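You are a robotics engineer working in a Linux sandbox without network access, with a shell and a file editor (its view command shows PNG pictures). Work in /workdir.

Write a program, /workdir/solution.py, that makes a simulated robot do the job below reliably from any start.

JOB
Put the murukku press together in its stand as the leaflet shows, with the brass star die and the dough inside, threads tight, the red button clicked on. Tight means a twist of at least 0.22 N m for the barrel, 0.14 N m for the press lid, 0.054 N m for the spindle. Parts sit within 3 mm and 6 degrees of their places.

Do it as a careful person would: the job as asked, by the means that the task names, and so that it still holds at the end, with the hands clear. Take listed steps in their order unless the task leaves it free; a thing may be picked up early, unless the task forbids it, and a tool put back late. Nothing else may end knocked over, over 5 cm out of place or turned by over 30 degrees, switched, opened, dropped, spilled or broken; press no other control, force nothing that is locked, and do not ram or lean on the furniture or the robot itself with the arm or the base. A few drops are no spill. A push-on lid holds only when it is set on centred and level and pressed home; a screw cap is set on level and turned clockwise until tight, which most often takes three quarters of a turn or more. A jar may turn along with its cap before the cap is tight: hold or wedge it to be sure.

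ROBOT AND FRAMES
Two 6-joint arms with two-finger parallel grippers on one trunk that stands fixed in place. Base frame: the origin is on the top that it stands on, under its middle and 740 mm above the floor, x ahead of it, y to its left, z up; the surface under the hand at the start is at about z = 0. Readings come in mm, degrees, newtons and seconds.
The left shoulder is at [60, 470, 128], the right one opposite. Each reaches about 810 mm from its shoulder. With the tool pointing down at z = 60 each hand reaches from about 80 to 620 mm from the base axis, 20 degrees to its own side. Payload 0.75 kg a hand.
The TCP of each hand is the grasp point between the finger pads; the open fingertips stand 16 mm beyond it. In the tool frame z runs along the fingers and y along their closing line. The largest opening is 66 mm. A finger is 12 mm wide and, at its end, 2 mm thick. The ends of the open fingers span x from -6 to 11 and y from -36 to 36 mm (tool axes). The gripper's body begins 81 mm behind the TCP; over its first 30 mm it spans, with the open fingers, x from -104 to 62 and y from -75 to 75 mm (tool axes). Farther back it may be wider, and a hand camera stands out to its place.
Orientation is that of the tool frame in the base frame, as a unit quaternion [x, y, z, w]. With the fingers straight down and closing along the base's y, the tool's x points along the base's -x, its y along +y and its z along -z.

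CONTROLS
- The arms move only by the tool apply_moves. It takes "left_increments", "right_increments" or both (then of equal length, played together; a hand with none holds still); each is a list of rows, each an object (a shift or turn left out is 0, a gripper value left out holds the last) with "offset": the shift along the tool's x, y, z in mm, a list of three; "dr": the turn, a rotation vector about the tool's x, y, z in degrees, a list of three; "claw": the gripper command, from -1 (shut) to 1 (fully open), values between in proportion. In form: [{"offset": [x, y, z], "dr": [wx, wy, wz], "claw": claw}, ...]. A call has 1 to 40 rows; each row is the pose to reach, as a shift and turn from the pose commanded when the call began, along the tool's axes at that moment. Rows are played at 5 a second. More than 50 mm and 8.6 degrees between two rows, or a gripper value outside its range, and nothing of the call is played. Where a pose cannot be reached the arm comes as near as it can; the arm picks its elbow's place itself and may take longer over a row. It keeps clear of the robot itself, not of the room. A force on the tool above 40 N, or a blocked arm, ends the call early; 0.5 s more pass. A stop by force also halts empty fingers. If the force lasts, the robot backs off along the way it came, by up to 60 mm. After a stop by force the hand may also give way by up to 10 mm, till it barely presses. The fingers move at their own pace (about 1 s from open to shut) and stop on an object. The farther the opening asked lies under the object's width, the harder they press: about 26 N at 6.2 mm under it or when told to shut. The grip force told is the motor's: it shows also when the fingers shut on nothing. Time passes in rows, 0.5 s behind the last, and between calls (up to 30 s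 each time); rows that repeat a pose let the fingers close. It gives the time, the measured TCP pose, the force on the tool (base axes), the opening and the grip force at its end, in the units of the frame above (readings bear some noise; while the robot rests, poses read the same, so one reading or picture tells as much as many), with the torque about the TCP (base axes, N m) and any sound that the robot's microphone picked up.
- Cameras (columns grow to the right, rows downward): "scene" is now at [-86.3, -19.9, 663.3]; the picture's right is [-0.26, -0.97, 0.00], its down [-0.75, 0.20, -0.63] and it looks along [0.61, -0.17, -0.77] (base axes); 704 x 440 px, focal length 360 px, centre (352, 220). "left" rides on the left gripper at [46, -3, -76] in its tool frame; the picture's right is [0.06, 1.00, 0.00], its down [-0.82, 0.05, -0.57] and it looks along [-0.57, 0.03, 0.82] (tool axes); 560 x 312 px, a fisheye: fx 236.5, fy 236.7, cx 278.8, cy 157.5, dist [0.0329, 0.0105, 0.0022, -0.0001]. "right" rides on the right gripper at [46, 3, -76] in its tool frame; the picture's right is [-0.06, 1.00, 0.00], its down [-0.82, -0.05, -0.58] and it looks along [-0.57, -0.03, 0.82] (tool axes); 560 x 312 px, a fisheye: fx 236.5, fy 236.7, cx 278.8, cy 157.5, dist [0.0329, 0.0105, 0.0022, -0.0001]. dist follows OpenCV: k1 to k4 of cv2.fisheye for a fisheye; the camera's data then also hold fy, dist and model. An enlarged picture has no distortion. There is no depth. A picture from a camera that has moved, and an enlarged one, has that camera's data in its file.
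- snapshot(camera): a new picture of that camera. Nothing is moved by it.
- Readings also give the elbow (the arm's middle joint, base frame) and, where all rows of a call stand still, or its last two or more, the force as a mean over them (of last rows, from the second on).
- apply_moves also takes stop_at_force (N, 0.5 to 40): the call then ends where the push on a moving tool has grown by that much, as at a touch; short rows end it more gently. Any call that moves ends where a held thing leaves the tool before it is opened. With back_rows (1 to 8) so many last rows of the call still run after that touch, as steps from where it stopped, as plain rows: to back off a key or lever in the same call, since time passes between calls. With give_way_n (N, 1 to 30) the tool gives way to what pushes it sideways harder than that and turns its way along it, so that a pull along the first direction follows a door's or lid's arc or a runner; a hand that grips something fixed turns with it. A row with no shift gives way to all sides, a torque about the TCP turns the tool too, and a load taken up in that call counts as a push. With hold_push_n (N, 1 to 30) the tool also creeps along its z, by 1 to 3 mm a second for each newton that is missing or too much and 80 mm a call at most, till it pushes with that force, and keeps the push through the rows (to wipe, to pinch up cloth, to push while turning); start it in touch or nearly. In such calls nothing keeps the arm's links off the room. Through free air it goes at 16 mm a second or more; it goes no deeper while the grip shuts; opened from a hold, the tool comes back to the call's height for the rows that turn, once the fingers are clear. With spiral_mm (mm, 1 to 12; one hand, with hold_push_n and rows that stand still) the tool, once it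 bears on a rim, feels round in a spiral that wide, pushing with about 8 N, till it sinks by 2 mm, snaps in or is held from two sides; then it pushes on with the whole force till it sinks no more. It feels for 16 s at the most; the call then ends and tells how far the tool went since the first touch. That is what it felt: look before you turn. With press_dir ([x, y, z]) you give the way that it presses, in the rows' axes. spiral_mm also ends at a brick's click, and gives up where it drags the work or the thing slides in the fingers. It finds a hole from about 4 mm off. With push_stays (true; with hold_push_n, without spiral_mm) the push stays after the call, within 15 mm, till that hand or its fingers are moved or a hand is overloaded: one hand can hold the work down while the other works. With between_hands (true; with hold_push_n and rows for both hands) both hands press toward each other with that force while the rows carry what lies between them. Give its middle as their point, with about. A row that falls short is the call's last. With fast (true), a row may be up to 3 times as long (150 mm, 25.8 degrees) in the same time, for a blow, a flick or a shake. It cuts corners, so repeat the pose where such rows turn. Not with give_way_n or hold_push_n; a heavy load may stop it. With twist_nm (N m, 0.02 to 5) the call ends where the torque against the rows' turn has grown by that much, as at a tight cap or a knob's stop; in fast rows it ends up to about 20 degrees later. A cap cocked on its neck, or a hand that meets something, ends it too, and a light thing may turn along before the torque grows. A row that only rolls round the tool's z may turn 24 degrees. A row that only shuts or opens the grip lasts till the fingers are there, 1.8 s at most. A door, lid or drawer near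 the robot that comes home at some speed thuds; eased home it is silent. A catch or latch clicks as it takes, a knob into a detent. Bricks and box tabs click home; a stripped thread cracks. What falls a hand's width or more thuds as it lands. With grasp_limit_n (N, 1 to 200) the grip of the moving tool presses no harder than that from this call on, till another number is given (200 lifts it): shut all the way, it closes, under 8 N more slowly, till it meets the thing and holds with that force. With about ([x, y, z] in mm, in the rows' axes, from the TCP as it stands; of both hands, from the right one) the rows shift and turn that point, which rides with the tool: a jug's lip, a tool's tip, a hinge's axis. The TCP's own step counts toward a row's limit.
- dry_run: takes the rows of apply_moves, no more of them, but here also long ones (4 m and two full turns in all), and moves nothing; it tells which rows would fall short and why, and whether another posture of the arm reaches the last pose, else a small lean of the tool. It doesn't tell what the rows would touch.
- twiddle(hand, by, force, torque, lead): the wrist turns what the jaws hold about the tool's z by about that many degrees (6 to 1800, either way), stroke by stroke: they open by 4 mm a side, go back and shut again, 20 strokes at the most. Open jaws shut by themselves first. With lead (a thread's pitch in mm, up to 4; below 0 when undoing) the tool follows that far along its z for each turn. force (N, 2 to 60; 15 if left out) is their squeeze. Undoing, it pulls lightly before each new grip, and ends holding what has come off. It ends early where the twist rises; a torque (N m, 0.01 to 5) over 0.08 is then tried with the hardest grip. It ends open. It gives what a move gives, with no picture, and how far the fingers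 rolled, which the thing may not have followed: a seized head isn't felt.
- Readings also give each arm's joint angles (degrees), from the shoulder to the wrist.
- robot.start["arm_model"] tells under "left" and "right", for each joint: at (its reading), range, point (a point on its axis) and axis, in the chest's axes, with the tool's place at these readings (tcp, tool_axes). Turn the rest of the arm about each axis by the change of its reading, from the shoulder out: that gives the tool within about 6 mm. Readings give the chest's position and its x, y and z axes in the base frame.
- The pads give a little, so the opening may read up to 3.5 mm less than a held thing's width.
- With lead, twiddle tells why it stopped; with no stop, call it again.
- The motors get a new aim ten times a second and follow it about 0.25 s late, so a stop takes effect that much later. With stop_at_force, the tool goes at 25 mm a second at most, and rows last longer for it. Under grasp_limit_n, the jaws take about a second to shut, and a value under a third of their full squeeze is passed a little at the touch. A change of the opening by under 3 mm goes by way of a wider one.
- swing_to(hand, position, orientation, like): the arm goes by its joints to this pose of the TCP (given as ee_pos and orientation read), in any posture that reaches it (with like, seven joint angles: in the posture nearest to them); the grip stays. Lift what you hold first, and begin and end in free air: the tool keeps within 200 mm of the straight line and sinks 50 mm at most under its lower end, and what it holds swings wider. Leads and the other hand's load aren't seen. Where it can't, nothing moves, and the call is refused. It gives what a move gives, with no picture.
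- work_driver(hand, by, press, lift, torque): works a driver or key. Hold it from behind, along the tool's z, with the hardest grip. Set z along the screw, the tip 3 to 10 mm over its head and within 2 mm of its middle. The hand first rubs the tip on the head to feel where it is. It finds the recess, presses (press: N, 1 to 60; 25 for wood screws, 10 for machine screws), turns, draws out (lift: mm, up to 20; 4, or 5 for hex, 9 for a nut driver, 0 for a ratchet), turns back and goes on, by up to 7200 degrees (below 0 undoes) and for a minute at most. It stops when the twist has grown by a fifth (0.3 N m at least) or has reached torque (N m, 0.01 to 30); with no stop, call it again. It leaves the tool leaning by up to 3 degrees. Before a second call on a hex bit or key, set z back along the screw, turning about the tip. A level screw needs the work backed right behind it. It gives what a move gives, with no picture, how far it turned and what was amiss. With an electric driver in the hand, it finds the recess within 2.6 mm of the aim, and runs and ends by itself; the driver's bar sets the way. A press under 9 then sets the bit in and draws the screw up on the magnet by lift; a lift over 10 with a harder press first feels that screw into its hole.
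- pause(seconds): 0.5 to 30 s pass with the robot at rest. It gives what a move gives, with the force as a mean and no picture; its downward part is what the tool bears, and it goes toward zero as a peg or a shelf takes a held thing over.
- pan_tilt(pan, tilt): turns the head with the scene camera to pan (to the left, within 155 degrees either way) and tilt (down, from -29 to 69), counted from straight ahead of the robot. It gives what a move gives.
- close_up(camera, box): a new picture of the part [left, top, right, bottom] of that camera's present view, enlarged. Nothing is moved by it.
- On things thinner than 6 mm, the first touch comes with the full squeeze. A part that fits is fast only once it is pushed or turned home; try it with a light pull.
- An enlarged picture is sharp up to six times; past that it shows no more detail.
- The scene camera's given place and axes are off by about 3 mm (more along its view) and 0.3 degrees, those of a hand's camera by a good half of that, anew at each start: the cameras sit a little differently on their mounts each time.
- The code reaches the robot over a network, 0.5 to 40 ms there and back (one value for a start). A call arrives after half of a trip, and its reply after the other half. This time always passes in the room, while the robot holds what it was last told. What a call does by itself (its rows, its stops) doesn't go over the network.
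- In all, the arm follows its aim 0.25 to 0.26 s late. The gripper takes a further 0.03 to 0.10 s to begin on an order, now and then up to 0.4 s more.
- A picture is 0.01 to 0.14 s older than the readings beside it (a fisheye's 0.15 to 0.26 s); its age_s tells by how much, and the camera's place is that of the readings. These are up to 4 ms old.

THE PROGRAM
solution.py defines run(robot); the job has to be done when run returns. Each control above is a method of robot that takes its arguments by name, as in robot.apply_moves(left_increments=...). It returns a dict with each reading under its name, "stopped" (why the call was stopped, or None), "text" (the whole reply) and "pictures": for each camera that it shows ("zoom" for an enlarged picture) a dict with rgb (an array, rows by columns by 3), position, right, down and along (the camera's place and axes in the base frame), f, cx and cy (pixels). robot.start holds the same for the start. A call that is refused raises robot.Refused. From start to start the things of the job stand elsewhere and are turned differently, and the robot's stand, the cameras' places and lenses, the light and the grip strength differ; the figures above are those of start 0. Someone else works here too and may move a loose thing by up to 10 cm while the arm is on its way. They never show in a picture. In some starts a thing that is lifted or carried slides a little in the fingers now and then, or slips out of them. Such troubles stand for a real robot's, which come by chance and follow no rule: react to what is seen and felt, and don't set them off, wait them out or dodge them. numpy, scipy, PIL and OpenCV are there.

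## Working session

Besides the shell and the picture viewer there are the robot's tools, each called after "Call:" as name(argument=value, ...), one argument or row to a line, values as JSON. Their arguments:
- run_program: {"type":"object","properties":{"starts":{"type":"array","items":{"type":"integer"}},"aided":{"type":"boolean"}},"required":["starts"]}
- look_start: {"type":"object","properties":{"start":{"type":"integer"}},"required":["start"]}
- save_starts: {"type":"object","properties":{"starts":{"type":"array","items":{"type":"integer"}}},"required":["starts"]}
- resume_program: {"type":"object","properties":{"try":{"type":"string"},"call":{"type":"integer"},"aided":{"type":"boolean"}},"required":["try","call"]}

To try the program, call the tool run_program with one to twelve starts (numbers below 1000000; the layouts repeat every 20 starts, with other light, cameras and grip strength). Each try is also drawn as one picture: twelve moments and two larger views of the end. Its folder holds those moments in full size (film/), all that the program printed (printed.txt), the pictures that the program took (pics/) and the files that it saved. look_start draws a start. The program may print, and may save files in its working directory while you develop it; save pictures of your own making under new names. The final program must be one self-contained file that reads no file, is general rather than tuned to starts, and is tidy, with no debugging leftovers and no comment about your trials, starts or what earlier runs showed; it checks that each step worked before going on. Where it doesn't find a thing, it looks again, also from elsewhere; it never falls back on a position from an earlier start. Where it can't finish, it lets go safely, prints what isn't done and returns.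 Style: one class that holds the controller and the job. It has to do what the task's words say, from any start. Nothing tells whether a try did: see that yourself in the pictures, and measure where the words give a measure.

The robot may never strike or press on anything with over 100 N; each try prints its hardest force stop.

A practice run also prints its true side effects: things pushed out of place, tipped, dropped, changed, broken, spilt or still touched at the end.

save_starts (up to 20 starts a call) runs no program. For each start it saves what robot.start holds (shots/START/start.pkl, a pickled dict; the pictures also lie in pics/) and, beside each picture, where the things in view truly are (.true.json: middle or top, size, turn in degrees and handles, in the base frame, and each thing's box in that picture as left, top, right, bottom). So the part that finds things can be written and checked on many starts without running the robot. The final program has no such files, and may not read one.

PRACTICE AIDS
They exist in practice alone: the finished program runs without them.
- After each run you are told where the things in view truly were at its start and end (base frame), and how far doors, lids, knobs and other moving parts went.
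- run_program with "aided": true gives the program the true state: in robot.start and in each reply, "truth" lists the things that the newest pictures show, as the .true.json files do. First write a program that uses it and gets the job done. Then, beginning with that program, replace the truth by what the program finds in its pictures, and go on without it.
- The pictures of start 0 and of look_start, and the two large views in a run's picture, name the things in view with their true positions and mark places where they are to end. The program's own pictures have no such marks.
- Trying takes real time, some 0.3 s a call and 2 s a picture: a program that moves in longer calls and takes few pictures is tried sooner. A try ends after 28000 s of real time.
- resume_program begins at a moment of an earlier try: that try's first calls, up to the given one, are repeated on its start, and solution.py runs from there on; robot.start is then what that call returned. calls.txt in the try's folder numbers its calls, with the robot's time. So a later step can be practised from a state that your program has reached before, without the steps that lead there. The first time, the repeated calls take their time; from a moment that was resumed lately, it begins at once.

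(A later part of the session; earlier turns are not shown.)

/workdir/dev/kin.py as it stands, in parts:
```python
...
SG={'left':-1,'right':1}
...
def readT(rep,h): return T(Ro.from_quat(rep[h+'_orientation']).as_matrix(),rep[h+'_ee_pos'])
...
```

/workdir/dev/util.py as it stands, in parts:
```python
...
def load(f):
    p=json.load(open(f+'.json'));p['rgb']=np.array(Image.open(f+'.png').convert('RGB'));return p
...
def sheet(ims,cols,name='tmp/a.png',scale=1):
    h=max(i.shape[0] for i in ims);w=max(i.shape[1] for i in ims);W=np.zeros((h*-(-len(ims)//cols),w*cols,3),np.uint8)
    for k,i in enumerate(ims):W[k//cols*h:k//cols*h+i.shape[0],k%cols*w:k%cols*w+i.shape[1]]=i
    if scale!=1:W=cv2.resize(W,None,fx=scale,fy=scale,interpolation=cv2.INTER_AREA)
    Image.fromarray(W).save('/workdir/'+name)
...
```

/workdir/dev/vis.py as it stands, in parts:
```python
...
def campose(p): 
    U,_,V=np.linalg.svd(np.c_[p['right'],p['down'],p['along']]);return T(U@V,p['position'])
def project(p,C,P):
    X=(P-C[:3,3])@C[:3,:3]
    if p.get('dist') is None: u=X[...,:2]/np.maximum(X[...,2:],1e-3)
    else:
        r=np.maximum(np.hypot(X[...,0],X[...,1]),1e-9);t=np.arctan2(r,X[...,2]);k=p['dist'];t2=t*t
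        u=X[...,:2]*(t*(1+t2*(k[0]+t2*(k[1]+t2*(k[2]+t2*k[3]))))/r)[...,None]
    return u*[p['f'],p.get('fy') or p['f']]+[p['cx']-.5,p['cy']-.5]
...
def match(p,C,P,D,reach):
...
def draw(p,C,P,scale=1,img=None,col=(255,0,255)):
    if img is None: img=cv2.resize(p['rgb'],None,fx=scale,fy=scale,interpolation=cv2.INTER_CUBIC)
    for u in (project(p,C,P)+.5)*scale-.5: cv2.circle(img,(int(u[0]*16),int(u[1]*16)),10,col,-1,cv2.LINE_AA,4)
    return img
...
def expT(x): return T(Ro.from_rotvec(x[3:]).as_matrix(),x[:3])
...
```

View /workdir/tmp/a.png

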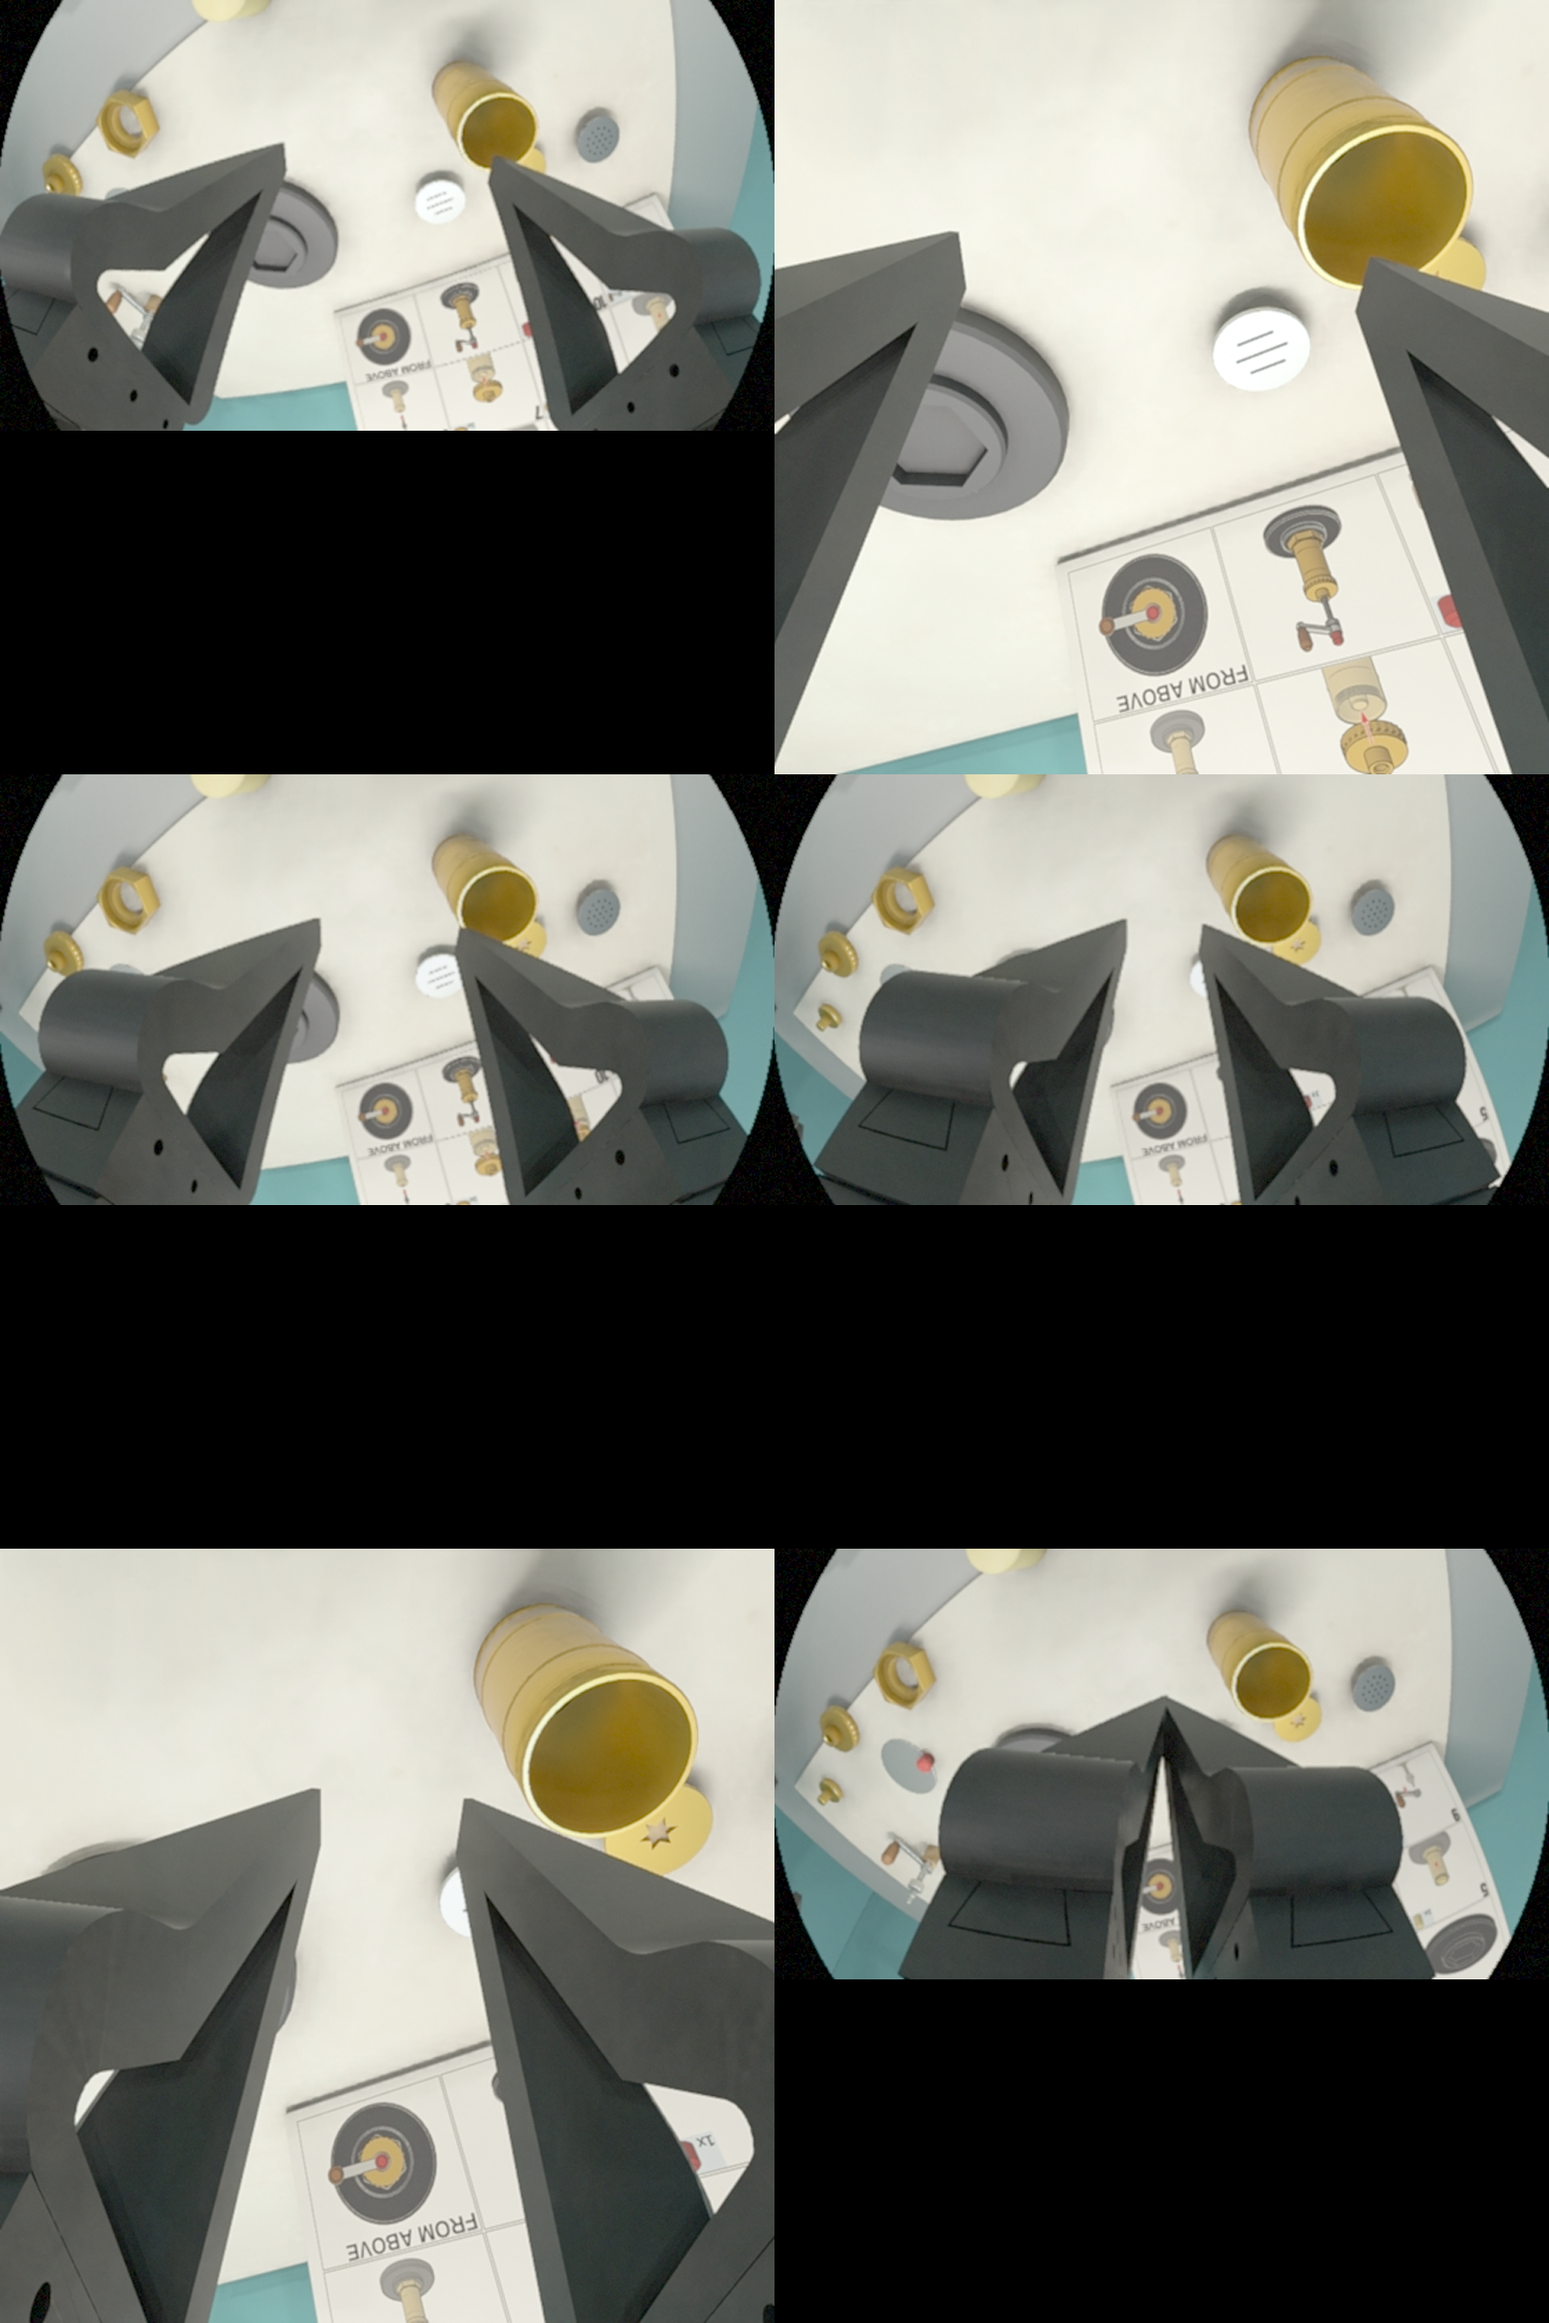

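```bash
cd /workdir; cat > tmp/fing.py <<'EOF'
import sys; sys.path.insert(0,'/workdir/dev')
from util import *
from scipy.optimize import least_squares
cams=[]
for s in(1,4,7,9,12,15):
    L=pickle.load(open(f'runs/006_start{s}/log.pkl','rb'))[:-2]
    for h in SG:
        E=[(r[h+'_gripper_width'],p,np.linalg.inv(readT(r,h))@campose(p)) for c,r,p in L if c==h]
        M=E[0][2].copy();M[:3,3]=np.mean([e[2][:3,3] for e in E],0)
        cams.append((h,M,[(w,p) for w,p,_ in E if w>10]))
th=np.array([8,-3,0,-14,1,-45,1.5,14,12,-20,16.])
def pts(th,w,s):
    x1,x0,y0,xb,yb,zb,t,xc,yc,zc,zt=th
    A=np.array([[x1,y0,zt],[x0,y0,zt],[x1,y0+t,zt]]);B=np.array([[x0,y0,zt],[xb,yb,zb],[xc,yc,zc]])
    P=[];D=[]
    for a,b,n,lo,hi in zip(A,B,(8,20,14),(.15,.04,.05),(.85,1,.9)):
        P.append(a+np.outer(np.linspace(lo,hi,n),b-a));D.append(np.tile((b-a)/np.linalg.norm(b-a),(n,1)))
    P=np.vstack(P)+[0,w/2,0];return P*[1,s,1],np.vstack(D)*[1,s,1]
x=np.r_[th,np.zeros(6*len(cams))];sg=np.r_[[1.5]*3,np.radians([.2]*3)]
for reach in(5,4,3,2,1.5,1,.7,.7):
    obs=[]
    for i,(h,M,E) in enumerate(cams):
        C=M@expT(x[11+6*i:17+6*i]*sg)
        for w,p in E:
            for s in(1,-1):
                P,D=pts(x[:11],w,s);r=max(2,reach*p['f']/90);uv,n,off,g=match(p,C,P,D,r)
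                ok=(uv>4).all(1)&(uv[:,1]<p['rgb'].shape[0]-4)&(uv[:,0]<556)
                obs.append((i,w,p,s,uv+n*off[:,None],n,np.sqrt(ok*g/(g+15)/(1+(off/r*3)**2))))
    def res(x):
        Cs=[M@expT(x[11+6*i:17+6*i]*sg) for i,(h,M,E) in enumerate(cams)]
        return np.concatenate([((project(p,Cs[i],pts(x[:11],w,s)[0])-t)*n).sum(1)*wt for i,w,p,s,t,n,wt in obs]+[x[11:],(x[[5,9]]-th[[5,9]])*10,(x[:11]-th)*.01])
    x=least_squares(res,x,max_nfev=2,x_scale=1).x;print(x[:11],res(x)[:-85].std())
for i,(h,M,E) in enumerate(cams):print(h,M[:3,3],(M@expT(x[11+6*i:17+6*i]*sg))[:3,3],x[14+6*i:17+6*i]*.2)
ims=[]
for i in(0,3):
    h,M,E=cams[i];w,p=E[1];ims.append(draw(p,M@expT(x[11+6*i:17+6*i]*sg),np.vstack([pts(x[:11],w,s)[0] for s in(1,-1)])))
sheet(ims,2)
EOF
python3 tmp/fing.py
```

```text
[  8.61  -1.67   0.13 -18.81   3.38 -45.     1.17  14.07  16.16 -20.    17.46] 1.8985420004593725
[  8.46  -1.42  -0.01 -22.62   5.39 -45.     1.44  14.41  19.83 -20.    16.95] 1.0692839738396225
[  8.47  -1.48  -0.05 -23.95   6.2  -45.     1.58  15.59  18.62 -20.    16.83] 0.4493693734027805
[  8.45  -1.48  -0.04 -24.04   6.27 -45.     1.61  15.6   18.52 -20.    16.85] 0.33280372920469403
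[  8.45  -1.49  -0.04 -24.04   6.27 -45.     1.61  15.6   18.52 -20.    16.86] 0.2960252803571187
[  8.44  -1.49  -0.04 -24.04   6.28 -45.     1.62  15.6   18.51 -20.    16.87] 0.2620860026877444
[  8.43  -1.49  -0.04 -24.04   6.28 -45.     1.63  15.6   18.5  -20.    16.88] 0.2375343508097578
[  8.43  -1.49  -0.04 -24.04   6.28 -45.     1.64  15.6   18.5  -20.    16.88] 0.23734123238147142
left [ 46.66  -2.66 -75.46] [ 45.48  -1.32 -73.63] [-0.03  0.11  0.12]
right [ 47.25   3.45 -75.57] [ 48.     1.91 -75.64] [-0.1  -0.25  0.14]
left [ 46.13  -3.36 -74.99] [ 44.77  -5.59 -75.23] [ 0.12 -0.01  0.02]
right [ 46.     1.4  -75.48] [ 43.42   1.45 -74.28] [-0.02 -0.18  0.03]
left [ 46.49  -2.38 -75.05] [ 47.14  -4.22 -75.27] [-0.01  0.15 -0.24]
right [ 46.1    4.11 -75.56] [ 48.26   3.34 -77.95] [ 0.01 -0.23 -0.04]
left [ 46.62  -2.28 -75.09] [ 48.26  -3.38 -73.91] [0.2  0.21 0.06]
right [ 46.99   4.06 -75.38] [ 47.41   3.73 -74.19] [ 0.04 -0.18 -0.2 ]
left [ 46.55  -3.19 -75.21] [ 45.92  -4.38 -77.53] [-0.1   0.08  0.03]
right [ 47.05   1.25 -75.5 ] [ 45.98   1.84 -75.18] [-0.15 -0.38  0.11]
left [ 46.52  -3.3  -75.02] [ 48.16  -2.59 -76.65] [-0.    0.29 -0.08]
right [ 46.82   1.11 -75.48] [ 46.41   2.52 -74.29] [-0.07 -0.12 -0.08]
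```

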